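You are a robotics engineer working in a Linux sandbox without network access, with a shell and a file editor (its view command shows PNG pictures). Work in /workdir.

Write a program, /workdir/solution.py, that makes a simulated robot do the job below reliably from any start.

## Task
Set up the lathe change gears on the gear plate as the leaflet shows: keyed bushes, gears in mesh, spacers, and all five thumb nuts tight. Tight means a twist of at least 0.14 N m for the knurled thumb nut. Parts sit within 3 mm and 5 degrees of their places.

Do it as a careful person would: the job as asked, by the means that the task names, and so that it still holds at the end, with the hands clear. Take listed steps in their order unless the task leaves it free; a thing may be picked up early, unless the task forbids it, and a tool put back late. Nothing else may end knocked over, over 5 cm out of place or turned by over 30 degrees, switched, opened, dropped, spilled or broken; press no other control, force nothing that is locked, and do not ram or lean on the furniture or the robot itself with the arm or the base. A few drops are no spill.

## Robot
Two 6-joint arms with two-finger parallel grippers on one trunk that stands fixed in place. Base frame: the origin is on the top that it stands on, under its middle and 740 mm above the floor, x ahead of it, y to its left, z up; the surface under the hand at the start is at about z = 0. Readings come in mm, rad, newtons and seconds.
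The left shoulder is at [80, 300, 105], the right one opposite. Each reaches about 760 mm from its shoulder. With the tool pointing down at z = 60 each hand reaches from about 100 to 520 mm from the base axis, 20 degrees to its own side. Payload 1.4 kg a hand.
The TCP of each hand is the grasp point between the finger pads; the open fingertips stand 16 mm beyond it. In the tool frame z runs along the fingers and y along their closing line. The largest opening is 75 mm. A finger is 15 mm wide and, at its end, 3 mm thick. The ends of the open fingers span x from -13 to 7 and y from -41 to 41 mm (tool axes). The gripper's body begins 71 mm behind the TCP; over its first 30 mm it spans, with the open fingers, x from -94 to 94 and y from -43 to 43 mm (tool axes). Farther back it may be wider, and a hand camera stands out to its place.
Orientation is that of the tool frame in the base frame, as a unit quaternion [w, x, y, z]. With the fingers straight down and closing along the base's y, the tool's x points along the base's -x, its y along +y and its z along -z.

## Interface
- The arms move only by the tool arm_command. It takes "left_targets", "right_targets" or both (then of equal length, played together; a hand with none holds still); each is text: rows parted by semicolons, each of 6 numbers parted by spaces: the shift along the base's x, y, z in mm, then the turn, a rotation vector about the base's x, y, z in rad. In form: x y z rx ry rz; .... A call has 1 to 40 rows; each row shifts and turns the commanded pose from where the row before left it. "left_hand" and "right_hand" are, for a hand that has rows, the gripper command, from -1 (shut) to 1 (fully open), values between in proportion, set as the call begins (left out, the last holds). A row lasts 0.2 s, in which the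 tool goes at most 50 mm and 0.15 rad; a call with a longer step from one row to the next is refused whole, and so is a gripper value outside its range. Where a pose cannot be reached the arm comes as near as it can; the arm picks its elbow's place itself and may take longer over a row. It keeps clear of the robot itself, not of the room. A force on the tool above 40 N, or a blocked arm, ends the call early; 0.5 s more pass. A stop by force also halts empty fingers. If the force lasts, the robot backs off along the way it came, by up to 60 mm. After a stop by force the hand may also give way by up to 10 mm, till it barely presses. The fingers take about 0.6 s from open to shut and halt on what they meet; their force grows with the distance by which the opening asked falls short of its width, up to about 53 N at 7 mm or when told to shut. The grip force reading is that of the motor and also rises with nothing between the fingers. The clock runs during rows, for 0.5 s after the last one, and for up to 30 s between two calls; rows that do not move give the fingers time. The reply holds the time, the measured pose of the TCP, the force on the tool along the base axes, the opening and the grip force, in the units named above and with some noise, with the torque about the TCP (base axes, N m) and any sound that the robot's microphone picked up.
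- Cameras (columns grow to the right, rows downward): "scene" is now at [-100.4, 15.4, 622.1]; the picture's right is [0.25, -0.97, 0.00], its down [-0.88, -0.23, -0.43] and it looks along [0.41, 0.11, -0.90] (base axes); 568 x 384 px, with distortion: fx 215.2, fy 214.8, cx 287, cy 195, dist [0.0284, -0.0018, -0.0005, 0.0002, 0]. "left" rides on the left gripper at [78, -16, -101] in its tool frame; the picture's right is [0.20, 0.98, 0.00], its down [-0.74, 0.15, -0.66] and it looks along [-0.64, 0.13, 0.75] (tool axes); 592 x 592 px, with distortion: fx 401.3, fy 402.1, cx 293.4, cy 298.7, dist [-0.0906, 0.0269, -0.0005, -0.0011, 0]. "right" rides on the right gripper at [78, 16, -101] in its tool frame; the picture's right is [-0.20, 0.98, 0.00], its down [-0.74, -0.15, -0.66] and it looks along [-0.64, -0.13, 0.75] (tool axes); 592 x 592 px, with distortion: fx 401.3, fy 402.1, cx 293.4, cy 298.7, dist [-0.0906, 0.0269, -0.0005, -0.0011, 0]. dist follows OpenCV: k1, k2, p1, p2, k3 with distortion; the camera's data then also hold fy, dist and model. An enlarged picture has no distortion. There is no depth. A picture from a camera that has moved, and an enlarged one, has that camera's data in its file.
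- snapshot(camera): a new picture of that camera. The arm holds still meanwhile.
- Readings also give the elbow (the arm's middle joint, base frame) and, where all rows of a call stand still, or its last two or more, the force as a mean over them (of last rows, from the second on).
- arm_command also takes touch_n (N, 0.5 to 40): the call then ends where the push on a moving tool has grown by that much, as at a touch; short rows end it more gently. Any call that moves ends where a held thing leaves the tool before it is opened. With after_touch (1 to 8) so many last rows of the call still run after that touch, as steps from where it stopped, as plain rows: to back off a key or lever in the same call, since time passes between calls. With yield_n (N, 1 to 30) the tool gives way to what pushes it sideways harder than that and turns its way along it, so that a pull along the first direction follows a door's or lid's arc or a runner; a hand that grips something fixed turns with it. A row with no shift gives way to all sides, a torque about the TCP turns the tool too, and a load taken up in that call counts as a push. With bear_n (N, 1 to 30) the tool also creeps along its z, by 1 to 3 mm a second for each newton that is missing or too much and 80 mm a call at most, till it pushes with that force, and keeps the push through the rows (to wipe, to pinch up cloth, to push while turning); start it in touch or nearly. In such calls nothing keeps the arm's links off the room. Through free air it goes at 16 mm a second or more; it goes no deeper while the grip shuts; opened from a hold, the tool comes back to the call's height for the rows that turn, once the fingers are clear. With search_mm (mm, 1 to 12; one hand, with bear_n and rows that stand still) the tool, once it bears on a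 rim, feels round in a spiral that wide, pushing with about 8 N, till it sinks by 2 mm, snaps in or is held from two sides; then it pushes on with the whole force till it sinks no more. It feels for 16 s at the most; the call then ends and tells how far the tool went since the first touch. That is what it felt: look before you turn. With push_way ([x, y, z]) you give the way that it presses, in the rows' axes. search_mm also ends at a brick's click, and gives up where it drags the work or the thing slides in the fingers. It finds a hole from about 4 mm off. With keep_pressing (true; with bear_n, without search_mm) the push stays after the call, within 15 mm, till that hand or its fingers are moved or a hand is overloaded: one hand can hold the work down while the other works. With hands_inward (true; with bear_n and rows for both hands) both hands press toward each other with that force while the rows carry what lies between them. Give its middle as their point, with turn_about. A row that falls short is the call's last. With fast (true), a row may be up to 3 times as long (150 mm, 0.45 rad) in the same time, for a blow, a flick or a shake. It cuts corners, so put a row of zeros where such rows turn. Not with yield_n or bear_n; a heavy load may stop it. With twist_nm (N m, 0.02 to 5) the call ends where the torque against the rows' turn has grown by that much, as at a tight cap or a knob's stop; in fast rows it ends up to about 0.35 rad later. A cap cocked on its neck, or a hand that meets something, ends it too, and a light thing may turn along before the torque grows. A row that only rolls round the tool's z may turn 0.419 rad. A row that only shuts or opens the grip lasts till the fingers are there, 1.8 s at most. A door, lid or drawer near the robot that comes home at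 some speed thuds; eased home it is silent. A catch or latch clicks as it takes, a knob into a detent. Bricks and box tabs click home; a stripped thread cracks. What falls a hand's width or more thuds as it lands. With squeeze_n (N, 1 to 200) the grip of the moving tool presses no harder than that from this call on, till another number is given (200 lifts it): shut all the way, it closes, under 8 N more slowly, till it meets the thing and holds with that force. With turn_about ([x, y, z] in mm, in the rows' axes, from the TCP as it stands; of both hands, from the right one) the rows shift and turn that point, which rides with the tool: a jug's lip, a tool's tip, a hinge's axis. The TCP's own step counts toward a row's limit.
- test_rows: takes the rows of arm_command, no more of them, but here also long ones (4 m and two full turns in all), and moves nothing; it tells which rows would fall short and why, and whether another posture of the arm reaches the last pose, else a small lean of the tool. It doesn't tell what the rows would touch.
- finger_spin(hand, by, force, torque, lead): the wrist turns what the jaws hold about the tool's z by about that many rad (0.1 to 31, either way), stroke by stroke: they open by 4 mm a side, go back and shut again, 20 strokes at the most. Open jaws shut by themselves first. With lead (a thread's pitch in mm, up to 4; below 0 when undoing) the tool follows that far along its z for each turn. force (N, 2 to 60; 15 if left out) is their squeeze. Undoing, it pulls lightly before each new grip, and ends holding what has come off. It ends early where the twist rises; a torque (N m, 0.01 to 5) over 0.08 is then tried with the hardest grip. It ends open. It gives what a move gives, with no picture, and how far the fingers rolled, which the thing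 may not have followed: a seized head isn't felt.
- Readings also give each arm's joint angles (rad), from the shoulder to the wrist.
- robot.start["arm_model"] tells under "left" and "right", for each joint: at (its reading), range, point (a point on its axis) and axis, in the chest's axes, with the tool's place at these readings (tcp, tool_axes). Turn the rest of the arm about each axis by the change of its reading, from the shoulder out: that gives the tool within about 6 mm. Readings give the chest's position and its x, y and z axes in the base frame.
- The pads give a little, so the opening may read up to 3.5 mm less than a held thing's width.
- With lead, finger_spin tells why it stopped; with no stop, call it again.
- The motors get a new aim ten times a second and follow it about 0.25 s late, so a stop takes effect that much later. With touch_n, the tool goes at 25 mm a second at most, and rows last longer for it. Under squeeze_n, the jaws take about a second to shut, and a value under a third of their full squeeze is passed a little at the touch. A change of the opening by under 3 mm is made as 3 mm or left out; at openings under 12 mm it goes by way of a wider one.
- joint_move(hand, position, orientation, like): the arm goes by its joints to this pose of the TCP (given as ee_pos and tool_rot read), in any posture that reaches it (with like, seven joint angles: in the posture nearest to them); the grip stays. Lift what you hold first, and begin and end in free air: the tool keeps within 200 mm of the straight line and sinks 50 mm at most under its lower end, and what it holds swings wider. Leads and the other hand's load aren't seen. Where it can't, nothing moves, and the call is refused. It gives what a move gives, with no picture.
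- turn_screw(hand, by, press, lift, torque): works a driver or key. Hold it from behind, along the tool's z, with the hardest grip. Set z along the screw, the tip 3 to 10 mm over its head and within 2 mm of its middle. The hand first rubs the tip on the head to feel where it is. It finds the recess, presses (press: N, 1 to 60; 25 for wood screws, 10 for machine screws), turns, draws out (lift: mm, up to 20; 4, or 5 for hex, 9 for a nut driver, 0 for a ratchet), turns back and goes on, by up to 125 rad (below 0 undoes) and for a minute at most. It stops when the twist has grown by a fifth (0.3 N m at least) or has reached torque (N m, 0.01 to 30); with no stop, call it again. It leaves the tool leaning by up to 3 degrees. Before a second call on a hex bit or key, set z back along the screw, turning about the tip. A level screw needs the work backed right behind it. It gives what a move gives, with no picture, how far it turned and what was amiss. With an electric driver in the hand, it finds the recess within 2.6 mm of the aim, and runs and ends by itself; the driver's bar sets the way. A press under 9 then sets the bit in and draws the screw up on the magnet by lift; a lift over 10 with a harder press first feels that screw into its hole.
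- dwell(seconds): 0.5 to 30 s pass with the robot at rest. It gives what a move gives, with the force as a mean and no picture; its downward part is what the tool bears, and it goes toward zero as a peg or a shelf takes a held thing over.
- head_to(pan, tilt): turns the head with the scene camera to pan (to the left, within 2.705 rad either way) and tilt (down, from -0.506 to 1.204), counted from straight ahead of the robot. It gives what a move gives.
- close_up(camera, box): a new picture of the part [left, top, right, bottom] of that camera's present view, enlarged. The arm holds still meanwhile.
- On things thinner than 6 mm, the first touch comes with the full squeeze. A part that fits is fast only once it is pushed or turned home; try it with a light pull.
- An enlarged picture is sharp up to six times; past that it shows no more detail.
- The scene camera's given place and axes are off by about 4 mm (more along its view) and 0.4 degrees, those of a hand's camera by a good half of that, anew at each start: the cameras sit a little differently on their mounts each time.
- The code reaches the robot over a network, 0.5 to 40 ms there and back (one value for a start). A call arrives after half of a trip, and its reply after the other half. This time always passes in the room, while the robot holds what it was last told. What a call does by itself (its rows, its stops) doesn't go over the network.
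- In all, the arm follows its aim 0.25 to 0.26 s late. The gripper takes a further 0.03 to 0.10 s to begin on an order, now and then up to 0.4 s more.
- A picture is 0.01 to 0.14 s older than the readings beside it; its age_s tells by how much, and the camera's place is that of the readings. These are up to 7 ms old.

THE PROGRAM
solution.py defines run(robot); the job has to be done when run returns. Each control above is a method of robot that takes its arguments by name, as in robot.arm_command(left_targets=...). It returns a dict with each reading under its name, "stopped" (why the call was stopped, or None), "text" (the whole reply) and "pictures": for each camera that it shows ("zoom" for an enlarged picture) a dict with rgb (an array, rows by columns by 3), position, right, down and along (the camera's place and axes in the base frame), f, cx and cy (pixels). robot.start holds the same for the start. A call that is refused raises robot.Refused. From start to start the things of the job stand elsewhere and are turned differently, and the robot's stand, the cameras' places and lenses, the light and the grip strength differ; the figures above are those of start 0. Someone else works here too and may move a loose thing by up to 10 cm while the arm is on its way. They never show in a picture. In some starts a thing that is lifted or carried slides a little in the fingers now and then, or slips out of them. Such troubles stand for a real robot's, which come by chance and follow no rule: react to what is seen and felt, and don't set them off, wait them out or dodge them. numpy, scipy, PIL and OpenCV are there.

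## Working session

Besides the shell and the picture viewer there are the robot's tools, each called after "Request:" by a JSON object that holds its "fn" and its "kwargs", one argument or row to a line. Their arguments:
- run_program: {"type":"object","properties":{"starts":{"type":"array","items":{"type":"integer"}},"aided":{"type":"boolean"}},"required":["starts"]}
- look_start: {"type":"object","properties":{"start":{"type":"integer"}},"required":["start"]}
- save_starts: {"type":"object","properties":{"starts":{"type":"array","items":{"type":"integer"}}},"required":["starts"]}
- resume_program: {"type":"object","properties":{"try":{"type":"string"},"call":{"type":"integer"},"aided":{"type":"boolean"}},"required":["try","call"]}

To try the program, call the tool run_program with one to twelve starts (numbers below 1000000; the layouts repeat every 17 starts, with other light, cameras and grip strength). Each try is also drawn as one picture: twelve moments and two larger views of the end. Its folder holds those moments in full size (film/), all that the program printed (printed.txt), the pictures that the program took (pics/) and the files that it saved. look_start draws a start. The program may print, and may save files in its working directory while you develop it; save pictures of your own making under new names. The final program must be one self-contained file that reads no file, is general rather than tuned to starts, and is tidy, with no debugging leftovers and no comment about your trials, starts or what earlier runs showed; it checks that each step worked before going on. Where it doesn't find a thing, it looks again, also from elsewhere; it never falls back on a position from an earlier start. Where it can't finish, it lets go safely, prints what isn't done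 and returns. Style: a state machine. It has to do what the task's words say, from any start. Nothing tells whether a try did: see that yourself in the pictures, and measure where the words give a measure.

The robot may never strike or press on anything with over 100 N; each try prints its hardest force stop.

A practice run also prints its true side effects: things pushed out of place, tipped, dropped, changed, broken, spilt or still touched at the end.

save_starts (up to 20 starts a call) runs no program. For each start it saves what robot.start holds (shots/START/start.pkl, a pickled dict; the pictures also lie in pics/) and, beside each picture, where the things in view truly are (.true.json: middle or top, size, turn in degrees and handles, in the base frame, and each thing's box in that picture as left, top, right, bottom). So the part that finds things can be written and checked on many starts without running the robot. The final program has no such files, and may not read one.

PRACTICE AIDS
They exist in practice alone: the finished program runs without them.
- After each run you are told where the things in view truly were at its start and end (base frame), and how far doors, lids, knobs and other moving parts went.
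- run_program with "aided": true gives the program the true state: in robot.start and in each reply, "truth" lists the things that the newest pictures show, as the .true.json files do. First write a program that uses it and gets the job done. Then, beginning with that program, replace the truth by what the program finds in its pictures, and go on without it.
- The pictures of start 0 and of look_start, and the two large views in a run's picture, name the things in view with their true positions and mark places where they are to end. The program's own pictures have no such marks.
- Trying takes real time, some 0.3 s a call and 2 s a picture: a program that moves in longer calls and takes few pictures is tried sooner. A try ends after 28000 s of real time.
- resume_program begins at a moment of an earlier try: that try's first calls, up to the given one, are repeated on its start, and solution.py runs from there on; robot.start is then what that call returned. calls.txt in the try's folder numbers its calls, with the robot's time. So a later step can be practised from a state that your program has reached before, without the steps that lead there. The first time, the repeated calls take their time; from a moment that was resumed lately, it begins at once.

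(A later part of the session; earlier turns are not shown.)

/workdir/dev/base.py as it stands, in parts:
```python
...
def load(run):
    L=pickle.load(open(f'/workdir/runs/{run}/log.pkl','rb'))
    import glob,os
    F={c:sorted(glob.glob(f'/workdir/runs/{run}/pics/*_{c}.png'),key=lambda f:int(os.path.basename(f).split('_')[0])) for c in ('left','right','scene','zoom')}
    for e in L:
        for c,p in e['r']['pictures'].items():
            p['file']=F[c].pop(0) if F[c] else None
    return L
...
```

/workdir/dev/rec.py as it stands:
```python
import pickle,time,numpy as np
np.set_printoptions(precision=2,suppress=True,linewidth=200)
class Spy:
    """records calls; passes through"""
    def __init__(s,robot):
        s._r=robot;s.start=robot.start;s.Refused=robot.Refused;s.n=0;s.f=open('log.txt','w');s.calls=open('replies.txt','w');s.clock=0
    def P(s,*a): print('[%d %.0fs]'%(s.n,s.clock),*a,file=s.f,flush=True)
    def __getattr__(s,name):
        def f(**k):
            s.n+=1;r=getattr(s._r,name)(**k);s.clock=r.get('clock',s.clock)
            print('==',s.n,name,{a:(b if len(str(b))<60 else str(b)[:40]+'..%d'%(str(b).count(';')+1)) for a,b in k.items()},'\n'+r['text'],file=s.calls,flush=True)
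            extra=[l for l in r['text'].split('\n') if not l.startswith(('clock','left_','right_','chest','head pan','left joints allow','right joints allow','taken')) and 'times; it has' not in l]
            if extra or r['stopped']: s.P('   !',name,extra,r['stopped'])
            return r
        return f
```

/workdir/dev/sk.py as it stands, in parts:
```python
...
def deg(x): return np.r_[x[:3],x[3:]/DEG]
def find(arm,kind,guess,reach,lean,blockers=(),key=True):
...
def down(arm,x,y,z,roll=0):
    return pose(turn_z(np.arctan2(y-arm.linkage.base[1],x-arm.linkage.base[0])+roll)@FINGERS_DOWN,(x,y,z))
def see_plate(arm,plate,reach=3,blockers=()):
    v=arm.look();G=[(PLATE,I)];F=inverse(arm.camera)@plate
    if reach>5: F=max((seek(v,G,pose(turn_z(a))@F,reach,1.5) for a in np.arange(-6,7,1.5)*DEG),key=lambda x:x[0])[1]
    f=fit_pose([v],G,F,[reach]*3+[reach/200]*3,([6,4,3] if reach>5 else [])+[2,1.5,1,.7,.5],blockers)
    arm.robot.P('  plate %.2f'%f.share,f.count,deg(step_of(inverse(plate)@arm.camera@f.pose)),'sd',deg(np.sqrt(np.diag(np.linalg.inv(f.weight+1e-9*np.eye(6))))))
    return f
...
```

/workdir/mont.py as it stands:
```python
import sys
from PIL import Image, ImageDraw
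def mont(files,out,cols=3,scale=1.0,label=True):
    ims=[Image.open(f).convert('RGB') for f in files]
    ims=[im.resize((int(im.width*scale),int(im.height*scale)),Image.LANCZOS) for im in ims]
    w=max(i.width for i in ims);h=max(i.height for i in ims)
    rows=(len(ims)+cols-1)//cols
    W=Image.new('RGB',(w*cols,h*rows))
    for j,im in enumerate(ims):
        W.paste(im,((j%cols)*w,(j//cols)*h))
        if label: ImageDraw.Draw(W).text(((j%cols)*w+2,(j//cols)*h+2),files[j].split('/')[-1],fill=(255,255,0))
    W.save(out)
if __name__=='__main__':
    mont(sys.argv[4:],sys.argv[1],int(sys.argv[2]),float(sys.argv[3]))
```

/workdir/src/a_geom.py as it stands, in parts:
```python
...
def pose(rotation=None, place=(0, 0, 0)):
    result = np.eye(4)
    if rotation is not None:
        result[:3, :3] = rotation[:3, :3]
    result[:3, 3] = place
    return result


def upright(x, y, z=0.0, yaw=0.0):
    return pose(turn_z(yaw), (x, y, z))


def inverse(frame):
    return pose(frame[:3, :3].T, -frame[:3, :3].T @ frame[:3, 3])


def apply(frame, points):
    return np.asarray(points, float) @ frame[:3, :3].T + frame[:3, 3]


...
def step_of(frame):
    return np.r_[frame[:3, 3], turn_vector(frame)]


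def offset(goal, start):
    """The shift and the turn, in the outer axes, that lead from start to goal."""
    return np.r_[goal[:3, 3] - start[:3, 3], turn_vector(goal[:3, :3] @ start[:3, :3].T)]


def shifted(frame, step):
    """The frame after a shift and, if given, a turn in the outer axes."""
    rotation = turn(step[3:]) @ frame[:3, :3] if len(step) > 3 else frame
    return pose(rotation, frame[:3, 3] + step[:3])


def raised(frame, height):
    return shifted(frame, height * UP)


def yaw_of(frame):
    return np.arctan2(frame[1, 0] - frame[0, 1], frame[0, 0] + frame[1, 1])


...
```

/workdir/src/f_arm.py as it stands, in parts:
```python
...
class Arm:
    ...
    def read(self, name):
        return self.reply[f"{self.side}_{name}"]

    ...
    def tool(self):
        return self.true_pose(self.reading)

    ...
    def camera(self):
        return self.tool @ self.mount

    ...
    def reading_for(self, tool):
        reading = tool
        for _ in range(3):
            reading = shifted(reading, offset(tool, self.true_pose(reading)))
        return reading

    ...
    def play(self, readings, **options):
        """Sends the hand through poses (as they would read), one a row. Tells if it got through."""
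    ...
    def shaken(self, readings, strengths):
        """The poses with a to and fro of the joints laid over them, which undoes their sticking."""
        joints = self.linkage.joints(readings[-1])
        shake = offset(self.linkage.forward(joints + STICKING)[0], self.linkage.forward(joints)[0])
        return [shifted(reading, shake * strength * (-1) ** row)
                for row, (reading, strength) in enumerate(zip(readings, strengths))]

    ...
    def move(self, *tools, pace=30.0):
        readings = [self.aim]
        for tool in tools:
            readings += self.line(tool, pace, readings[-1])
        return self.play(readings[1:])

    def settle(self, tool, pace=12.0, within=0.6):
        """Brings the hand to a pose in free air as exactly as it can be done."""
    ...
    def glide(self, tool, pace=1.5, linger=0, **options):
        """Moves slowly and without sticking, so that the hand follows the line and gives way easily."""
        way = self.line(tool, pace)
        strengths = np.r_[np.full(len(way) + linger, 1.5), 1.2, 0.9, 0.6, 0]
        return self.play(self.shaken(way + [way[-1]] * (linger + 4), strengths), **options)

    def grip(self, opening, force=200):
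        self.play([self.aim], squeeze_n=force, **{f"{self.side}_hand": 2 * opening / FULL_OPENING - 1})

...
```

View /workdir/runs/010_start0/film.png

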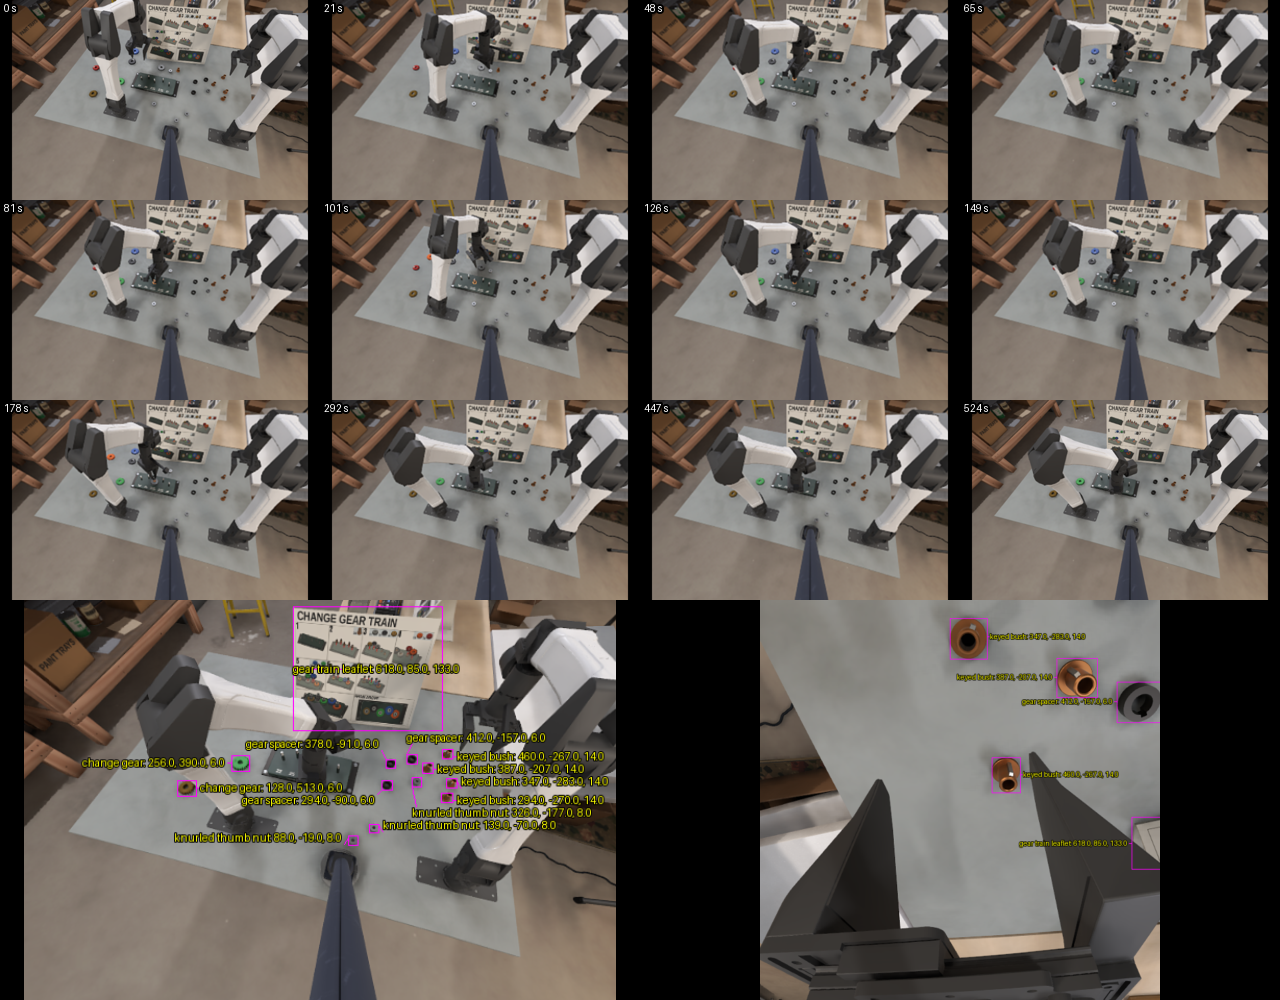

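```bash
cd /workdir && cat > solution.py <<'EOF'
import sys; sys.path[:0]=['/workdir/dev','/workdir/src']
from sk import *
def run(robot):
    r=Spy(robot);P=r.P
    arm,H,plate=pickle.load(open('/workdir/runs/009_start0/state.pkl','rb'));arm.robot=r
    c=apply(plate,[*STUDS[2],0])
    def T(z,roll): return down(arm,c[0],c[1],c[2]+z+21,roll)@pose(None,(1,0,0))
    def arc(z0,z1,a,b,step):
        n=int(abs(b-a)/step)+1
        return [arm.reading_for(T(z0+(z1-z0)*k/n,a+(b-a)*k/n)) for k in range(1,n+1)]
    z=57;a=1.5
    arm.glide(T(z-2,a),2)
    for k in range(16):
        arm.grip(0,15);P('grip',arm.opening,arm.read('grasp_force'),deg(offset(arm.tool,T(z,a))))
        ok=arm.play(arc(z-1,z-3,a,-1.8,.12),twist_nm=.25)
        now=yaw_of(arm.tool@inverse(T(z,0)))
        P('turned',ok,now,deg(offset(arm.tool,T(z,now))),arm.opening,arm.read('moment'),arm.read('wrist_force'))
        if not ok:
            for j in range(8):
                arm.play([shifted(arm.aim,np.r_[0,0,0,0,0,-.02])]*3)
                P('  more',yaw_of(arm.tool@inverse(T(z,0))),deg(offset(arm.reading,arm.aim)),arm.read('moment'),arm.opening)
        arm.grip(36)
        arm.move(T(z,now))
        a=1.8
        arm.play(arc(z,z,now,a,.14))
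        p2=arm.camera@see_plate(arm,plate,3).pose
        W=inverse(p2)@arm.camera@find(arm,NUT,p2@upright(*STUDS[2],z-.5,0),3,.03).pose
        z=W[2,3];P('nut',deg(step_of(W)),'tool vs',deg(offset(plate@inverse(p2)@arm.tool,T(z,a))))
        if not ok and z<52: break
    arm.move(raised(arm.tool,40),pace=10)
EOF
```

```text
(no output)
```

Request:
{"fn": "resume_program", "kwargs": {
  "try": "009_start0",
  "call": 111,
  "aided": true
}}

```text
start 0: the program ran to its end; ended at 403 s after 94 calls; force stops 0; side effects: none; picture: runs/011_start0/film.png
truly, at the start (base frame, mm): keyed bush middle [294.0, -270.0, 14.0], turned -38.0 degrees; change gear middle [128.0, 513.0, 6.0], turned 17.0 degrees; gear spacer middle [378.0, -91.0, 6.0], turned 87.0 degrees; keyed bush middle [387.0, -207.0, 14.0], turned -148.0 degrees; change gear middle [441.0, 376.0, 6.0], turned 164.0 degrees; gear spacer middle [294.0, -90.0, 6.0], turned -117.0 degrees; keyed bush middle [444.0, 37.0, 14.0], turned -105.0 degrees; change gear middle [439.0, 157.0, 6.0], turned -119.0 degrees; change gear middle [256.0, 390.0, 6.0], turned -91.0 degrees; keyed bush middle [347.0, -283.0, 14.0], turned 150.0 degrees; change gear middle [321.0, 595.0, 6.0], turned -90.0 degrees; change gear middle [543.0, 391.0, 6.0], turned 28.0 degrees; keyed bush middle [460.0, -267.0, 14.0], turned 157.0 degrees; change gear middle [443.0, 542.0, 6.0], turned -8.0 degrees; gear spacer middle [412.0, -157.0, 6.0], turned 19.0 degrees; knurled thumb nut middle [139.0, -70.0, 8.0], turned -176.0 degrees
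truly, at the end (base frame, mm): keyed bush middle [294.0, -270.0, 14.0], turned -38.0 degrees; change gear middle [128.0, 513.0, 6.0], turned 17.0 degrees; gear spacer middle [378.0, -91.0, 6.0], turned 87.0 degrees; keyed bush middle [387.0, -207.0, 14.0], turned -148.0 degrees; change gear middle [441.0, 376.0, 6.0], turned 164.0 degrees; gear spacer middle [294.0, -90.0, 6.0], turned -117.0 degrees; keyed bush middle [293.0, 164.0, 36.0], turned -179.0 degrees; change gear middle [293.0, 163.0, 32.0], turned -179.0 degrees; change gear middle [256.0, 390.0, 6.0], turned -91.0 degrees; keyed bush middle [347.0, -283.0, 14.0], turned 150.0 degrees; change gear middle [543.0, 391.0, 6.0], turned 28.0 degrees; keyed bush middle [460.0, -267.0, 14.0], turned 157.0 degrees; change gear middle [443.0, 542.0, 6.0], turned -8.0 degrees; gear spacer middle [412.0, -157.0, 6.0], turned 19.0 degrees; knurled thumb nut middle [139.0, -70.0, 8.0], turned -176.0 degrees; knurled thumb nut middle [326.0, -177.0, 8.0], turned -53.0 degrees
```

```bash
cd /workdir; grep -v '  plate\|  find' runs/011_start0/log.txt | cut -c1-300
```

```text
[2 197s] grip 23.0 18.0 [ 1.26  0.99  0.6  -0.55 -0.24  0.56]
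[3 203s] turned True -1.7821134174130304 [-0.04 -2.16  0.18 -0.4   0.56 -0.  ] 22.7 [-0.11, 0.01, 0.1] [4.5, -2.4, 3.0]
[8 211s] nut [-3.94  0.05 55.95 -0.73 -2.06 -6.13] tool vs [-0.73 -1.58  1.95 -0.29  0.07 -0.67]
[9 213s] grip 23.2 10.6 [ 0.63 -1.58  1.74 -0.22 -0.13 -0.27]
[10 220s] turned True -1.7774665237718779 [ 2.18  0.45  1.1   0.13 -0.08 -0.  ] 21.9 [-0.05, 0.04, 0.13] [3.9, -2.6, 3.5]
[15 227s] nut [-3.79  0.31 56.12  0.66  1.06  3.56] tool vs [ 0.89 -1.82  0.97 -0.2   0.01 -0.5 ]
[16 229s] grip 23.2 12.9 [ 0.61 -1.57  0.64 -0.02  0.17 -0.27]
[17 236s] turned True -1.7729410011943887 [ 1.65  0.04  0.12  0.43 -0.19  0.  ] 23.2 [-0.02, 0.12, 0.11] [4.0, -1.7, 3.9]
[22 244s] nut [-3.91  0.28 54.66  0.08 -1.94  3.94] tool vs [-1.08 -1.97  2.3   0.04  0.07 -0.72]
[23 246s] grip 21.9 14.1 [ 0.33 -1.69  2.13  0.02 -0.08 -0.01]
[24 253s] turned True -1.7774323154033655 [ 1.86  0.35  1.48  0.38 -0.09  0.  ] 21.9 [-0.14, -0.05, 0.14] [3.2, -1.5, 2.6]
[29 261s] nut [-3.51  0.91 55.33  0.89  1.07  3.18] tool vs [-0.4  -2.46 -0.33  0.05  0.19 -0.74]
[30 262s] grip 23.2 12.4 [ 0.13 -2.3  -0.73 -0.01 -0.25 -0.01]
[31 269s] turned True -1.7747376302678954 [ 2.14  0.36 -1.34  0.85  0.    0.  ] 23.2 [-0.08, -0.08, 0.08] [2.9, -0.5, 0.9]
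[36 277s] nut [-3.87  0.32 53.89  0.79  1.14  2.94] tool vs [ 0.52 -3.39  1.67  0.07  0.11 -0.61]
[37 279s] grip 21.9 12.1 [ 0.32 -2.4   1.09  0.02 -0.08 -0.01]
[38 286s] turned True -1.770253968667684 [ 2.25  0.36  0.43  0.68 -0.2   0.  ] 21.9 [-0.1, -0.01, 0.1] [3.4, -1.4, 3.1]
[43 294s] nut [-3.48  0.2  53.55  0.49  0.89  3.95] tool vs [-0.76 -3.24 -0.32  0.11  0.22 -0.67]
[44 296s] grip 23.5 12.6 [-0.18 -3.11  0.34 -0.01 -0.24 -0.1 ]
[45 303s] turned True -1.7746906463823198 [ 2.23  0.45 -0.54  0.94 -0.21  0.  ] 23.2 [-0.05, -0.09, 0.07] [2.8, -0.7, 1.2]
[50 310s] nut [-3.78  0.3  52.54  0.91  1.08  3.81] tool vs [ 1.37 -3.45  1.56  0.02 -0.02 -0.44]
[51 312s] grip 21.9 15.4 [ 0.02 -2.6   1.24  0.02 -0.08 -0.1 ]
[52 319s] turned True -1.7746903189490515 [ 2.34  0.66  0.28  0.94 -0.21  0.  ] 21.9 [-0.12, -0.09, 0.12] [1.6, -0.2, 2.6]
[57 327s] nut [-3.71  0.23 51.94  0.82  1.11  3.3 ] tool vs [-0.64 -4.18 -0.12  0.13  0.14 -0.32]
[58 328s] grip 23.5 13.4 [-0.29 -3.92  0.35  0.01 -0.08  0.06]
[59 335s] turned True -1.772772165288121 [ 2.93  1.36 -0.38  1.23 -0.58 -0.  ] 23.5 [0.06, 0.0, 0.09] [4.0, -2.0, 1.8]
[64 343s] nut [-3.74  0.26 51.18  0.79  1.14  2.65] tool vs [-0.52 -4.54  0.68  0.05  0.05 -0.55]
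[65 345s] grip 21.9 13.8 [-0.61 -4.62  0.87  0.12  0.15 -0.1 ]
[66 352s] turned True -1.7700584078141346 [ 2.91  1.45  0.35  1.63 -0.64 -0.  ] 21.9 [-0.04, 0.04, 0.13] [4.9, -1.7, 3.0]
[71 359s] nut [-3.74  0.33 50.49  1.    1.09  3.66] tool vs [-0.88 -5.14  0.36  0.13  0.11 -0.61]
[72 361s] grip 23.5 13.3 [-0.6  -4.32  0.58  0.1  -0.01 -0.01]
[73 370s] turned True -1.768455025494712 [ 0.2  -1.54 -1.52  0.83  0.01  0.  ] 23.0 [-0.04, 0.01, 0.1] [2.2, -0.4, 2.2]
[78 377s] nut [-3.71  0.28 49.98  0.79  1.08  1.25] tool vs [-1.17 -6.01 -0.62  0.07  0.16 -0.86]
[79 379s] grip 22.4 13.4 [-0.62 -4.91 -0.71 -0.06  0.01 -0.11]
[80 386s]    ! arm_command ['stopped in row 21 (left hand): the held thing left the tool; the commanded pose is now the measured one'] stopped in row 21 (left hand): the held thing left the tool; the commanded pose is now the measured one
[80 386s] turned False -0.5854012264280819 [-10.73  22.11   5.95   6.33   2.2    0.  ] 0.0 [0.06, 0.01, -0.03] [-0.2, 1.0, 0.1]
[81 388s]   more -0.5943342082651432 [ 1.8  -2.   -1.   -0.52 -0.34  0.63] [0.12, 0.04, 0.07] 0.0
[82 389s]   more -0.6149392193858629 [ 3.   -2.7  -1.2  -0.72 -0.3   0.6 ] [0.01, 0.03, 0.0] 0.0
[83 390s]   more -0.6293595389397538 [ 3.1  -2.6  -1.2  -0.58 -0.21  0.92] [0.02, 0.03, 0.07] 0.0
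[84 391s]   more -0.6510374424775857 [ 3.2  -2.5  -1.2  -0.72 -0.07  0.84] [-0.06, 0.02, 0.09] 0.0
[85 392s]   more -0.6726430463509789 [ 3.5  -2.4  -1.2  -0.4  -0.09  0.73] [-0.03, 0.05, 0.09] 0.0
[86 393s]   more -0.691506462207468 [ 2.7  -2.2  -1.5  -0.56 -0.21  0.79] [-0.06, 0.02, 0.07] 0.0
[87 394s]   more -0.7115430247740543 [ 2.8  -2.3  -1.5  -0.62  0.03  0.81] [-0.02, 0.03, 0.09] 0.0
[88 396s]   more -0.7315018047116614 [ 3.   -2.3  -1.5  -0.37 -0.1   0.79] [-0.03, 0.04, 0.07] 0.0
[93 402s] nut [-3.65  0.11 50.05  0.52  0.99 -6.72] tool vs [ 2.75 -6.64 -2.04  0.99 -0.47 -1.28]
```

```bash
cd /workdir && grep -v '^right\|^chest\|^head\|elbow' runs/011_start0/replies.txt | sed -n '/^== 72 /,/^== 82 /p' | cut -c1-260
```

```text
== 72 arm_command {'left_targets': '0.00000 0.00000 0.00000 0.00000 0.00000 0.00000', 'squeeze_n': 15, 'left_hand': -1.0} 
clock: 360.9
left_ee_pos: [293.1, 161.5, 72.1]
left_tool_rot: [-0.011, -0.602, 0.799, 0.008]
left_wrist_force: [1.5, -1.8, 0.2]
left_mean force: [1.92, -1.21, 0.32]
left_moment: [0.07, 0.07, -0.06]
left_grip_width: 23.5
left_grasp_force: 13.3
left_joint angles: [0.367, 0.016, 0.0, 2.025, 1.127, 1.559, 1.658]
left joints allow a turn about the tool's z of: [4.014, -0.349]
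== 73 arm_command {'left_targets': '0.05505 -0.10440 -1.63027 -0.00329 -0.00..31', 'twist_nm': 0.25} 
clock: 369.8
left_ee_pos: [292.7, 165.6, 69.3]
left_tool_rot: [-0.015, 0.908, 0.419, -0.008]
left_wrist_force: [2.2, -0.4, 2.2]
left_moment: [-0.04, 0.01, 0.1]
left_grip_width: 23.0
left_grasp_force: 14.2
left_joint angles: [0.688, 0.028, 0.0, 2.021, 1.127, 1.571, -1.59]
left joints allow a turn about the tool's z of: [0.349, -3.84]
== 74 arm_command {'left_targets': '0.00000 0.00000 0.00000 0.00000 0.00000 0.00000', 'squeeze_n': 200, 'left_hand': -0.040000000000000036} 
clock: 370.7
left_ee_pos: [293.2, 164.6, 69.1]
left_tool_rot: [-0.014, 0.911, 0.413, -0.008]
left_wrist_force: [2.4, -0.9, 0.7]
left_mean force: [2.16, -0.92, 1.26]
left_moment: [0.03, 0.02, 0.0]
left_grip_width: 35.9
left_grasp_force: 0.0
left_joint angles: [0.688, 0.028, 0.0, 2.021, 1.126, 1.567, -1.602]
left joints allow a turn about the tool's z of: [0.349, -3.84]
== 75 arm_command {'left_targets': '0.00003 -0.01283 3.03059 0.00084 -0.00019 0.03153'} 
clock: 371.4
left_ee_pos: [292.8, 165.1, 69.2]
left_tool_rot: [-0.014, 0.907, 0.42, -0.009]
left_wrist_force: [1.8, -0.1, -1.3]
left_moment: [0.03, -0.02, -0.04]
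left_grip_width: 35.9
left_grasp_force: 0.1
left_joint angles: [0.688, 0.028, 0.0, 2.019, 1.126, 1.567, -1.587]
left joints allow a turn about the tool's z of: [0.349, -3.84]
== 76 arm_command {'left_targets': '0.02226 -0.13187 0.15387 0.00350 -0.0009..26'} 
clock: 377.2
left_ee_pos: [293.2, 160.1, 70.4]
left_tool_rot: [-0.012, -0.598, 0.801, 0.008]
left_wrist_force: [2.9, -1.5, 0.4]
left_moment: [0.0, 0.01, -0.05]
left_grip_width: 35.9
left_grasp_force: 0.2
left_joint angles: [0.372, 0.021, 0.0, 2.025, 1.122, 1.559, 1.653]
left joints allow a turn about the tool's z of: [4.014, -0.349]
== 77 snapshot {'camera': 'left'} 
taken
== 78 close_up {'camera': 'left', 'box': [228, 213, 343, 328]} 
5.12 times; it has an f, cx and cy of its own
== 79 arm_command {'left_targets': '0.00000 0.00000 0.00000 0.00000 0.00000 0.00000', 'squeeze_n': 15, 'left_hand': -1.0} 
clock: 379.1
left_ee_pos: [293.1, 160.9, 70.3]
left_tool_rot: [-0.012, -0.601, 0.799, 0.007]
left_wrist_force: [1.0, -0.4, 0.6]
left_mean force: [1.33, -1.18, 0.3]
left_moment: [0.12, 0.01, -0.02]
left_grip_width: 22.4
left_grasp_force: 13.4
left_joint angles: [0.368, 0.017, 0.0, 2.03, 1.121, 1.559, 1.656]
left joints allow a turn about the tool's z of: [4.014, -0.349]
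== 80 arm_command {'left_targets': '0.05476 -0.10375 -1.44328 -0.00329 -0.00..31', 'twist_nm': 0.25} 
clock: 386.4
left_ee_pos: [282.3, 187.7, 77.6]
left_tool_rot: [-0.057, 0.519, 0.852, 0.031]
left_wrist_force: [-0.2, 1.0, 0.1]
left_moment: [0.06, 0.01, -0.03]
left_grip_width: 0.0
left_grasp_force: 39.2
left_joint angles: [0.59, 0.182, 0.0, 1.848, 1.23, 1.627, -0.501]
left joints allow a turn about the tool's z of: [1.571, -2.618]
stopped in row 21 (left hand): the held thing left the tool; the commanded pose is now the measured one
== 81 arm_command {'left_targets': '0.00000 0.00000 0.00000 -0.00000 0.00000..3'} 
clock: 387.6
left_ee_pos: [284.1, 185.7, 76.6]
left_tool_rot: [-0.052, 0.523, 0.85, 0.029]
left_wrist_force: [0.5, -0.3, 0.3]
left_mean force: [1.67, -0.28, 0.35]
left_moment: [0.12, 0.04, 0.07]
left_grip_width: 0.0
left_grasp_force: 39.6
left_joint angles: [0.592, 0.18, 0.0, 1.848, 1.218, 1.623, -0.508]
left joints allow a turn about the tool's z of: [1.571, -2.793]
== 82 arm_command {'left_targets': '0.00000 0.00000 0.00000 0.00000 0.00000 ..3'} 
```

```bash
cd /workdir && ls runs/011_start0/pics/*zoom.png | tail -4 | tr '\n' ' '; python mont.py tmp/m.png 3 0.7 $(ls runs/011_start0/pics/*zoom.png | tail -3) $(ls runs/011_start0/pics/*left.png | tail -1) runs/011_start0/film/1[01]*
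```

```text
runs/011_start0/pics/213_zoom.png runs/011_start0/pics/221_zoom.png runs/011_start0/pics/228_zoom.png runs/011_start0/pics/245_zoom.png 
```

View /workdir/tmp/m.png

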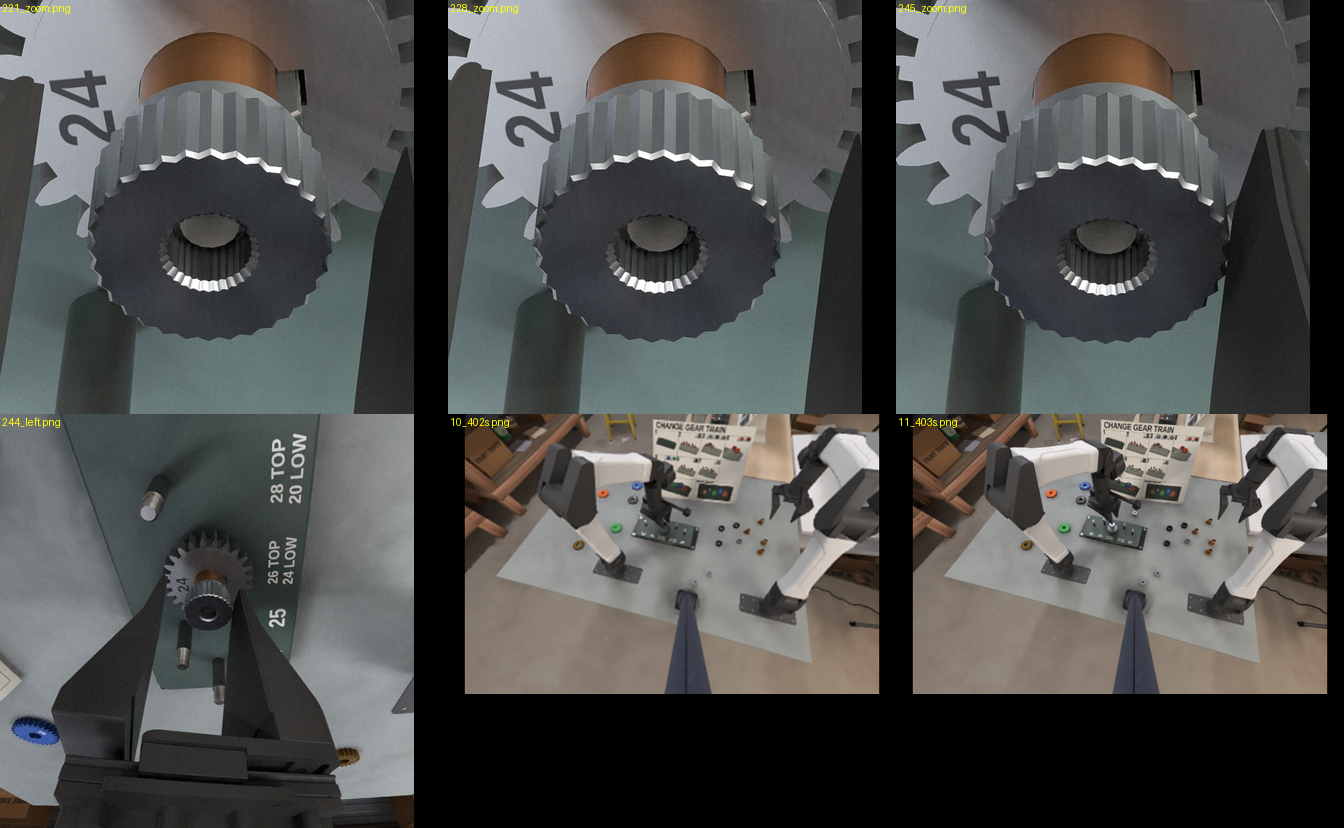

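```bash
cd /workdir && cat > solution.py <<'EOF'
import sys; sys.path[:0]=['/workdir/dev','/workdir/src']
from sk import *
def run(robot):
    r=Spy(robot);P=r.P
    arm,H,plate=pickle.load(open('/workdir/runs/009_start0/state.pkl','rb'));arm.robot=r
    arm.reply=r.dwell(seconds=.5);arm.aim=arm.reading
    c=apply(plate,[*STUDS[2],0])
    def T(z,roll): return down(arm,c[0],c[1],c[2]+z+20,roll)@pose(None,(1,0,0))
    z=50.5;a=1.0
    def nut():
        p2=arm.camera@see_plate(arm,plate,3).pose
        W=inverse(p2)@arm.camera@find(arm,NUT,p2@upright(*STUDS[2],50,0),3,.03).pose
        P('nut',deg(step_of(W)),'in tool',(inverse(arm.tool)@p2@W)[:3,3])
    arm.settle(T(z,a));nut()
    arm.grip(0);P('grip',arm.opening,arm.read('grasp_force'),deg(offset(arm.tool,T(z,a))))
    def rep(t): P(t,'%.3f'%yaw_of(arm.tool@inverse(T(z,0))),deg(offset(arm.reading,arm.aim)),arm.read('moment'),arm.read('wrist_force'),arm.opening)
    for j in range(70):
        arm.play([shifted(arm.aim,np.r_[0,0,0,0,0,-.05])]);rep('cw')
        if abs(offset(arm.reading,arm.aim)[5])>.3 or arm.opening<15: break
    nut()
    for j in range(14):
        arm.play([shifted(arm.aim,np.r_[0,0,0,0,0,.05])]);rep('ccw')
    nut()
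    arm.grip(40)
    arm.move(raised(arm.tool,40),pace=10)
EOF
```

```text
(no output)
```

Request:
{"fn": "resume_program", "kwargs": {
  "try": "011_start0",
  "call": 71,
  "aided": true
}}

```text
start 0: the program ran to its end; ended at 215 s after 98 calls; force stops 0; side effects: cg gear24 is still touched; picture: runs/012_start0/film.png
truly, at the start (base frame, mm): keyed bush middle [294.0, -270.0, 14.0], turned -38.0 degrees; change gear middle [128.0, 513.0, 6.0], turned 17.0 degrees; gear spacer middle [378.0, -91.0, 6.0], turned 87.0 degrees; keyed bush middle [387.0, -207.0, 14.0], turned -148.0 degrees; change gear middle [441.0, 376.0, 6.0], turned 164.0 degrees; gear spacer middle [294.0, -90.0, 6.0], turned -117.0 degrees; keyed bush middle [444.0, 37.0, 14.0], turned -105.0 degrees; change gear middle [439.0, 157.0, 6.0], turned -119.0 degrees; change gear middle [256.0, 390.0, 6.0], turned -91.0 degrees; keyed bush middle [347.0, -283.0, 14.0], turned 150.0 degrees; change gear middle [321.0, 595.0, 6.0], turned -90.0 degrees; change gear middle [543.0, 391.0, 6.0], turned 28.0 degrees; keyed bush middle [460.0, -267.0, 14.0], turned 157.0 degrees; change gear middle [443.0, 542.0, 6.0], turned -8.0 degrees; gear spacer middle [412.0, -157.0, 6.0], turned 19.0 degrees; knurled thumb nut middle [139.0, -70.0, 8.0], turned -176.0 degrees
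truly, at the end (base frame, mm): keyed bush middle [294.0, -270.0, 14.0], turned -38.0 degrees; change gear middle [128.0, 513.0, 6.0], turned 17.0 degrees; gear spacer middle [378.0, -91.0, 6.0], turned 87.0 degrees; keyed bush middle [387.0, -207.0, 14.0], turned -148.0 degrees; change gear middle [441.0, 376.0, 6.0], turned 164.0 degrees; gear spacer middle [294.0, -90.0, 6.0], turned -117.0 degrees; keyed bush middle [293.0, 163.0, 36.0], turned 70.0 degrees; change gear middle [275.0, 164.0, 83.0], turned 91.0 degrees; change gear middle [256.0, 390.0, 6.0], turned -91.0 degrees; keyed bush middle [347.0, -283.0, 14.0], turned 150.0 degrees; keyed bush middle [460.0, -267.0, 14.0], turned 157.0 degrees; gear spacer middle [412.0, -157.0, 6.0], turned 19.0 degrees; knurled thumb nut middle [139.0, -70.0, 8.0], turned -176.0 degrees; knurled thumb nut middle [326.0, -177.0, 8.0], turned -53.0 degrees; knurled thumb nut middle [88.0, -19.0, 8.0], turned -77.0 degrees; knurled thumb nut middle [422.0, 88.0, 8.0], turned 160.0 degrees
```

```bash
cd /workdir; grep -v '  plate\|  find' runs/012_start0/log.txt | cut -c1-200
```

```text
[7 149s] nut [-3.55  1.72 43.43  6.12 -5.12 -2.24] in tool [-1.63  0.95 27.12]
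[8 150s] grip 51.0 52.9 [ 0.6  -0.24  0.18 -0.26  0.03  0.07]
[9 150s] cw 0.964 [-0.56  0.    0.27 -0.11 -0.1   0.78] [-0.06, 0.01, 0.04] [2.0, -0.7, 1.0] 51.0
[10 151s] cw 0.915 [ 0.04  1.5  -0.03  0.01 -0.3   0.84] [0.08, 0.01, 0.07] [2.4, 1.4, 1.4] 51.0
[11 152s] cw 0.870 [ 0.44  1.4  -0.83  0.04 -0.06  1.12] [0.02, -0.05, 0.07] [-3.2, 1.8, -0.8] 51.0
[12 153s] cw 0.816 [ 0.64  1.2  -1.23 -0.08 -0.31  0.85] [0.04, -0.1, 0.09] [-3.0, 1.7, 0.0] 51.0
[13 153s] cw 0.767 [ 0.44  1.   -2.93  0.2  -0.15  0.93] [0.02, -0.02, 0.12] [-1.3, 1.8, -2.1] 51.0
[14 154s] cw 0.719 [ 0.44  1.   -2.93  0.08 -0.5   1.04] [0.03, -0.11, 0.09] [-5.6, 1.5, -3.1] 51.0
[15 155s] cw 0.669 [ 0.64  0.8  -2.93  0.6  -0.57  1.01] [-0.01, 0.11, 0.11] [3.3, 0.1, 1.0] 51.0
[16 156s] cw 0.621 [ 0.44  0.6  -2.83  0.43 -0.47  1.12] [0.01, -0.07, 0.06] [-2.0, 1.8, -2.1] 51.0
[17 156s] cw 0.569 [ 0.34  0.5  -2.83  0.38 -0.58  1.  ] [0.06, -0.05, 0.07] [-3.6, 2.0, -2.3] 51.0
[18 157s] cw 0.521 [ 0.54  0.5  -2.83  0.22 -0.7   1.12] [0.03, 0.03, 0.08] [-0.2, 0.0, -1.2] 51.0
[19 158s] cw 0.473 [ 0.34  0.5  -3.03  0.51 -0.7   1.23] [-0.03, -0.07, 0.08] [-2.0, 1.8, -0.3] 51.0
[20 158s] cw 0.415 [ 0.24  0.3  -3.13  0.43 -1.04  0.77] [0.03, 0.01, 0.07] [-1.8, 0.4, -0.4] 51.0
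[21 159s] cw 0.371 [ 0.04  0.3  -3.23  0.6  -1.05  1.11] [-0.05, 0.02, 0.05] [-2.0, 1.9, -2.1] 51.0
[22 160s] cw 0.316 [ 0.04  0.2  -3.13  0.53 -1.16  0.86] [-0.06, 0.06, 0.03] [1.6, 0.6, 1.2] 51.0
[23 161s] cw 0.270 [ 0.04  0.2  -3.13  0.45 -1.27  1.08] [-0.09, -0.02, 0.02] [1.2, 1.0, 0.1] 51.0
[24 162s] cw 0.216 [-0.06  0.   -3.13  0.61 -1.29  0.81] [-0.05, 0.02, 0.08] [-2.1, 1.8, -1.3] 51.0
[25 162s] cw 0.167 [-0.26 -0.2  -3.53  0.66 -1.3   0.89] [-0.05, -0.02, 0.04] [-1.8, 0.5, -0.6] 51.0
[26 163s] cw 0.118 [-0.26 -0.1  -3.53  0.66 -1.54  0.96] [-0.09, -0.05, 0.05] [-0.6, 2.3, -1.3] 51.0
[27 164s] cw 0.065 [-0.26 -0.2  -3.53  0.73 -1.44  0.77] [-0.11, -0.03, 0.08] [-2.0, 2.4, -1.6] 51.0
[28 164s] cw 0.016 [-0.26 -0.4  -3.53  0.61 -1.65  0.82] [0.02, -0.02, 0.06] [1.0, -0.5, -1.1] 51.0
[29 165s] cw -0.030 [-0.36 -0.5  -3.43  0.58 -1.53  1.08] [0.02, 0.0, 0.08] [0.6, -0.9, -0.5] 51.0
[30 166s] cw -0.086 [-0.56 -0.5  -3.43  0.58 -1.29  0.72] [-0.09, -0.02, 0.03] [-0.4, 0.4, -0.6] 51.0
[31 167s] cw -0.135 [-0.66 -0.5  -3.33  0.71 -1.46  0.79] [0.02, -0.09, 0.09] [-1.4, 0.1, -1.9] 51.0
[32 167s] cw -0.183 [-0.46 -0.8  -3.43  0.47 -1.26  0.9 ] [0.01, 0.05, 0.07] [2.8, 0.2, -0.1] 51.0
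[33 168s] cw -0.234 [-0.26 -1.   -3.63  0.59 -1.43  0.83] [0.06, -0.03, 0.07] [3.3, -2.8, 0.7] 51.0
[34 169s] cw -0.286 [-0.66 -1.3  -3.43  0.58 -1.3   0.71] [-0.02, 0.06, 0.06] [2.7, -2.2, 0.3] 51.0
[35 170s] cw -0.334 [-1.06 -1.4  -3.43  0.59 -1.43  0.81] [0.01, -0.02, 0.09] [2.1, -1.0, 0.0] 51.0
[36 170s] cw -0.383 [-0.76 -1.5  -3.53  0.69 -1.36  0.9 ] [0.05, 0.05, 0.06] [3.9, -1.5, 1.3] 51.0
[37 171s] cw -0.434 [-0.86 -1.2  -3.63  0.34 -1.43  0.85] [0.06, -0.04, 0.08] [1.3, -1.3, 0.6] 51.0
[38 172s] cw -0.481 [-0.96 -1.4  -3.53  0.49 -1.52  0.99] [-0.07, -0.03, 0.07] [3.8, -2.8, -0.2] 51.0
[39 172s] cw -0.538 [-1.46 -1.6  -3.53  0.7  -1.5   0.57] [-0.01, -0.1, 0.1] [0.0, 0.1, -1.2] 51.0
[40 173s] cw -0.585 [-1.26 -1.2  -3.53  0.4  -1.46  0.77] [0.0, -0.09, 0.06] [0.6, -1.1, -1.3] 51.0
[41 174s] cw -0.633 [-1.16 -1.7  -4.03  0.55 -1.56  0.9 ] [0.01, 0.05, 0.07] [4.4, -5.0, 0.6] 51.0
[42 175s] cw -0.689 [-1.36 -1.4  -5.03  0.41 -1.46  0.52] [-0.06, 0.0, 0.08] [2.9, -1.9, -0.6] 51.0
[43 175s] cw -0.738 [-1.66 -1.4  -5.03  0.38 -1.43  0.59] [-0.11, -0.04, 0.08] [3.1, -1.4, 0.0] 51.0
[44 176s] cw -0.785 [-1.96 -1.4  -5.13  0.15 -1.84  0.74] [-0.12, 0.0, 0.01] [1.5, -0.5, -1.3] 51.0
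[45 177s] cw -0.835 [-1.66 -1.5  -4.93  0.11 -1.8   0.76] [0.01, -0.03, 0.07] [3.6, -3.3, -0.1] 51.0
[46 178s] cw -0.883 [-1.96 -1.4  -5.03  0.23 -1.75  0.85] [-0.08, 0.0, 0.03] [3.1, -2.2, -0.6] 51.0
[47 178s] cw -0.939 [-1.86 -1.5  -5.13  0.03 -1.56  0.55] [-0.08, 0.07, 0.0] [6.4, -3.1, 0.8] 51.0
[48 179s] cw -0.989 [-2.56 -1.5  -6.03  0.01 -2.01  0.49] [-0.02, 0.12, 0.06] [4.3, -2.0, 0.2] 51.0
[49 180s] cw -1.035 [-2.56 -0.9  -6.23 -0.11 -1.9   0.76] [-0.08, -0.09, 0.07] [-0.8, -0.8, -1.8] 51.0
[50 181s] cw -1.087 [-2.86 -0.9  -6.33 -0.56 -2.09  0.62] [0.01, -0.04, 0.1] [0.3, -1.6, -1.8] 51.0
[51 182s] cw -1.137 [-2.86 -1.3  -6.63 -0.34 -1.8   0.65] [-0.03, 0.06, 0.01] [6.7, -3.8, -0.8] 51.0
[52 182s] cw -1.185 [-3.16 -1.1  -6.33 -0.64 -2.15  0.75] [-0.02, 0.01, 0.05] [2.9, -1.5, -2.1] 51.0
[53 183s] cw -1.233 [-2.86 -1.2  -6.33 -0.75 -2.01  0.86] [0.03, 0.08, 0.05] [4.4, -3.2, 0.5] 51.0
[54 184s] cw -1.284 [-3.06 -1.1  -6.33 -0.6  -1.81  0.79] [-0.02, -0.01, 0.07] [2.7, -1.7, 0.2] 51.0
[55 185s] cw -1.340 [-3.16 -1.   -5.93 -0.85 -1.65  0.47] [-0.01, -0.06, 0.09] [3.6, -2.3, -0.1] 51.0
[56 186s] cw -1.390 [-3.36 -0.5  -4.53 -0.89 -1.75  0.47] [0.01, 0.0, 0.08] [5.7, -3.9, 0.5] 51.0
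[57 186s] cw -1.440 [-3.36 -0.5  -4.73 -1.01 -1.77  0.44] [0.07, 0.02, 0.06] [3.6, -2.3, 0.4] 51.0
[58 187s] cw -1.484 [-3.96 -0.7  -5.03 -1.03 -1.71  0.82] [-0.08, 0.01, 0.04] [3.4, -1.5, -0.8] 51.0
[59 188s] cw -1.534 [-4.06 -0.4  -4.83 -0.91 -1.44  0.8 ] [-0.04, -0.04, 0.09] [2.6, -1.1, -2.8] 51.0
[60 188s] cw -1.585 [-3.86 -0.3  -4.53 -0.96 -1.55  0.74] [-0.03, 0.02, 0.08] [5.0, -2.4, -0.3] 51.0
[61 189s] cw -1.635 [-3.76  0.   -4.03 -1.01 -1.65  0.73] [-0.07, -0.06, 0.03] [3.0, -2.2, -0.4] 51.0
[62 190s] cw -1.686 [-4.26  0.2  -3.93 -1.02 -1.6   0.72] [-0.09, -0.04, 0.03] [1.3, -1.7, -1.3] 51.0
[63 191s] cw -1.738 [-4.36  0.6  -4.13 -1.18 -1.76  0.56] [-0.08, -0.06, 0.06] [3.1, -2.4, -0.4] 51.0
[64 192s] cw -1.789 [-4.66  0.7  -4.03 -1.25 -1.86  0.5 ] [-0.05, 0.05, 0.07] [3.4, -3.3, 0.4] 51.0
[65 192s] cw -1.833 [-4.76  0.9  -3.93 -1.27 -1.81  0.85] [-0.06, -0.01, 0.01] [2.7, -2.2, -1.3] 51.0
[66 193s] cw -1.889 [-4.86  1.3  -4.03 -1.06 -1.68  0.53] [-0.05, 0.02, 0.05] [1.5, -1.7, -0.7] 51.0
[67 194s] cw -1.934 [-5.26  1.   -4.03 -0.96 -1.6   0.82] [-0.05, -0.03, 0.04] [1.5, -2.2, -0.6] 51.0
[68 194s] cw -1.992 [-5.46  1.5  -4.03 -1.03 -1.7   0.38] [-0.04, -0.06, 0.06] [2.9, -3.8, -0.4] 51.0
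[69 195s] cw -2.046 [-5.26  1.4  -4.23 -1.03 -1.66  0.13] [0.01, -0.05, 0.07] [0.8, -3.1, -0.8] 51.0
[70 196s] cw -2.096 [-5.16  1.7  -3.83 -0.95 -1.49  0.13] [0.01, -0.03, 0.08] [0.6, -0.3, -0.8] 51.0
[71 197s] cw -2.144 [-5.16  1.4  -4.93 -0.76 -1.29  0.27] [-0.07, -0.05, 0.04] [1.8, -2.5, 0.0] 51.0
[72 197s] cw -2.193 [-5.46  1.5  -3.83 -1.04 -1.56  0.3 ] [-0.03, -0.01, 0.06] [1.0, -2.7, -0.9] 51.0
[73 198s] cw -2.228 [-6.56  0.7  -3.53 -1.14 -1.67  1.19] [-0.05, -0.09, 0.07] [0.7, -1.9, -1.1] 51.0
[74 199s]    ! arm_command ['left hand out of reach, approached as far as the arm can: row 1 (row 1: joint 6 at its end (1 is at the shoulder); short by 2.0 mm and 0.052 rad)'] None
[74 199s] cw -2.228 [-6.56  0.8  -3.53 -1.2  -1.53  4.05] [-0.02, 0.02, 0.07] [2.2, -1.5, 0.6] 51.0
[75 200s] cw -2.228 [-6.56  0.9  -3.53 -1.24 -1.5   6.92] [-0.01, 0.03, 0.05] [2.6, -2.3, 0.2] 51.0
[76 200s] cw -2.236 [-6.76  0.4  -3.53 -1.27 -1.47  9.31] [-0.03, 0.02, 0.02] [2.0, -0.3, -0.4] 51.0
[77 201s] cw -2.240 [-6.86  0.3  -3.43 -1.17 -1.65 11.95] [-0.04, 0.02, 0.04] [3.7, -1.6, 0.9] 51.0
[78 202s] cw -2.242 [-7.36 -0.1  -3.03 -1.2  -1.74 14.7 ] [-0.03, 0.06, 0.01] [2.4, 0.1, 0.4] 51.0
[80 202s] nut [-3.4  -0.07 42.26  1.18  0.05  1.97] in tool [ 4.06  0.   27.52]
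[81 203s] ccw -2.207 [-8.86  0.   -3.03 -1.05 -1.99 13.82] [0.05, 0.0, -0.04] [0.4, 1.9, -0.4] 51.0
[82 203s] ccw -2.156 [-8.86 -0.4  -3.03 -1.46 -2.41 13.89] [-0.05, 0.08, -0.07] [-1.9, 3.5, -3.0] 51.0
[83 204s] ccw -2.110 [-8.56  0.1  -3.03 -1.47 -2.22 13.64] [-0.02, 0.02, -0.1] [-2.1, 5.6, -2.4] 51.0
[84 205s] ccw -2.060 [-8.86  0.4  -2.93 -1.45 -2.26 13.61] [-0.05, -0.03, -0.05] [-1.8, 2.7, -1.5] 51.0
[85 206s] ccw -2.014 [-8.86 -0.1  -3.03 -1.11 -2.71 13.39] [-0.03, -0.1, -0.05] [-1.3, 2.2, -1.6] 51.0
[86 206s] ccw -1.963 [-8.76 -0.3  -2.93 -1.11 -2.63 13.43] [-0.01, -0.01, -0.1] [-2.4, 6.3, -1.1] 51.0
[87 207s] ccw -1.912 [-8.66 -0.1  -2.83 -1.19 -2.7  13.5 ] [-0.01, -0.05, -0.11] [-1.3, 3.1, -1.1] 51.0
[88 208s] ccw -1.861 [-8.46 -0.4  -2.73 -0.91 -2.79 13.58] [0.05, 0.03, -0.05] [-0.9, 1.0, -0.8] 51.0
[89 208s] ccw -1.811 [-8.26 -0.6  -2.63 -1.13 -2.79 13.58] [-0.05, 0.0, -0.09] [-0.9, 2.3, -1.2] 51.0
[90 209s] ccw -1.762 [-8.16 -0.9  -2.53 -0.88 -2.76 13.49] [0.05, 0.0, -0.06] [2.1, -1.1, 0.4] 51.0
[91 210s] ccw -1.714 [-8.36 -0.9  -2.53 -0.76 -3.01 13.4 ] [-0.02, 0.05, -0.07] [-0.8, 4.8, -2.0] 51.0
[92 211s] ccw -1.662 [-8.26 -1.7  -2.43 -0.55 -2.86 13.51] [-0.05, 0.07, -0.1] [-2.0, 3.9, -2.0] 51.0
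[93 212s] ccw -1.621 [-7.96 -1.6  -2.43 -0.72 -2.98 13.  ] [-0.06, 0.01, -0.09] [-1.0, 2.2, -1.3] 51.0
[94 212s] ccw -1.565 [-7.76 -1.7  -2.33 -0.53 -3.08 13.32] [-0.05, 0.04, -0.05] [-1.3, 2.5, -1.5] 51.0
[96 212s] nut [-9.23  0.12 48.96  0.13 14.05 -0.63] in tool [ 9.64  0.1  20.96]
```

```bash
cd /workdir && sed -n '180,183p' runs/011_start0/calls.txt; cat > solution.py <<'EOF'
import sys; sys.path[:0]=['/workdir/dev','/workdir/src']
from sk import *
def run(robot):
    r=Spy(robot);P=r.P
    arm,H,plate=pickle.load(open('/workdir/runs/009_start0/state.pkl','rb'));arm.robot=r
    arm.reply=r.dwell(seconds=.5);arm.aim=arm.reading
    c=apply(plate,[*STUDS[2],0])
    def T(z,roll): return down(arm,c[0],c[1],c[2]+z+20,roll)@pose(None,(1,0,0))
    z=50.5;a=1.6
    def nut():
        p2=arm.camera@see_plate(arm,plate,3).pose
        W=inverse(p2)@arm.camera@find(arm,NUT,p2@upright(*STUDS[2],50,0),3,.03).pose
        P('nut',deg(step_of(W)),'in tool',(inverse(arm.tool)@p2@W)[:3,3])
    arm.settle(T(z,a));nut()
    arm.grip(0);P('grip',arm.opening,arm.read('grasp_force'),deg(offset(arm.tool,T(z,a))))
    def rep(t): P(t,'%.3f'%yaw_of(arm.tool@inverse(T(z,0))),deg(offset(arm.reading,arm.aim)),arm.read('moment')[2],arm.opening)
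    for j in range(60):
        a-=.05;arm.move(T(z,a));rep('cw')
        if abs(offset(arm.reading,arm.aim)[5])>.25 or arm.opening<15: break
    nut()
    for j in range(8):
        a+=.05;arm.move(T(z,a));rep('ccw')
    nut()
    arm.grip(40)
    arm.move(raised(arm.tool,40),pace=10)
    for k in range(8):
        for j in range(5): arm.play([arm.aim])
        arm.play(arm.shaken([arm.aim]*11,np.r_[np.linspace(2,.5,10),0]));rep('calls')
    for k in range(6):
        r.dwell(seconds=20)
        arm.play(arm.shaken([arm.aim]*11,np.r_[np.linspace(2,.5,10),0]));rep('time')
EOF
```

```text
180 359.1 s arm_command
181 359.2 s snapshot
182 359.3 s close_up
183 360.9 s arm_command
```

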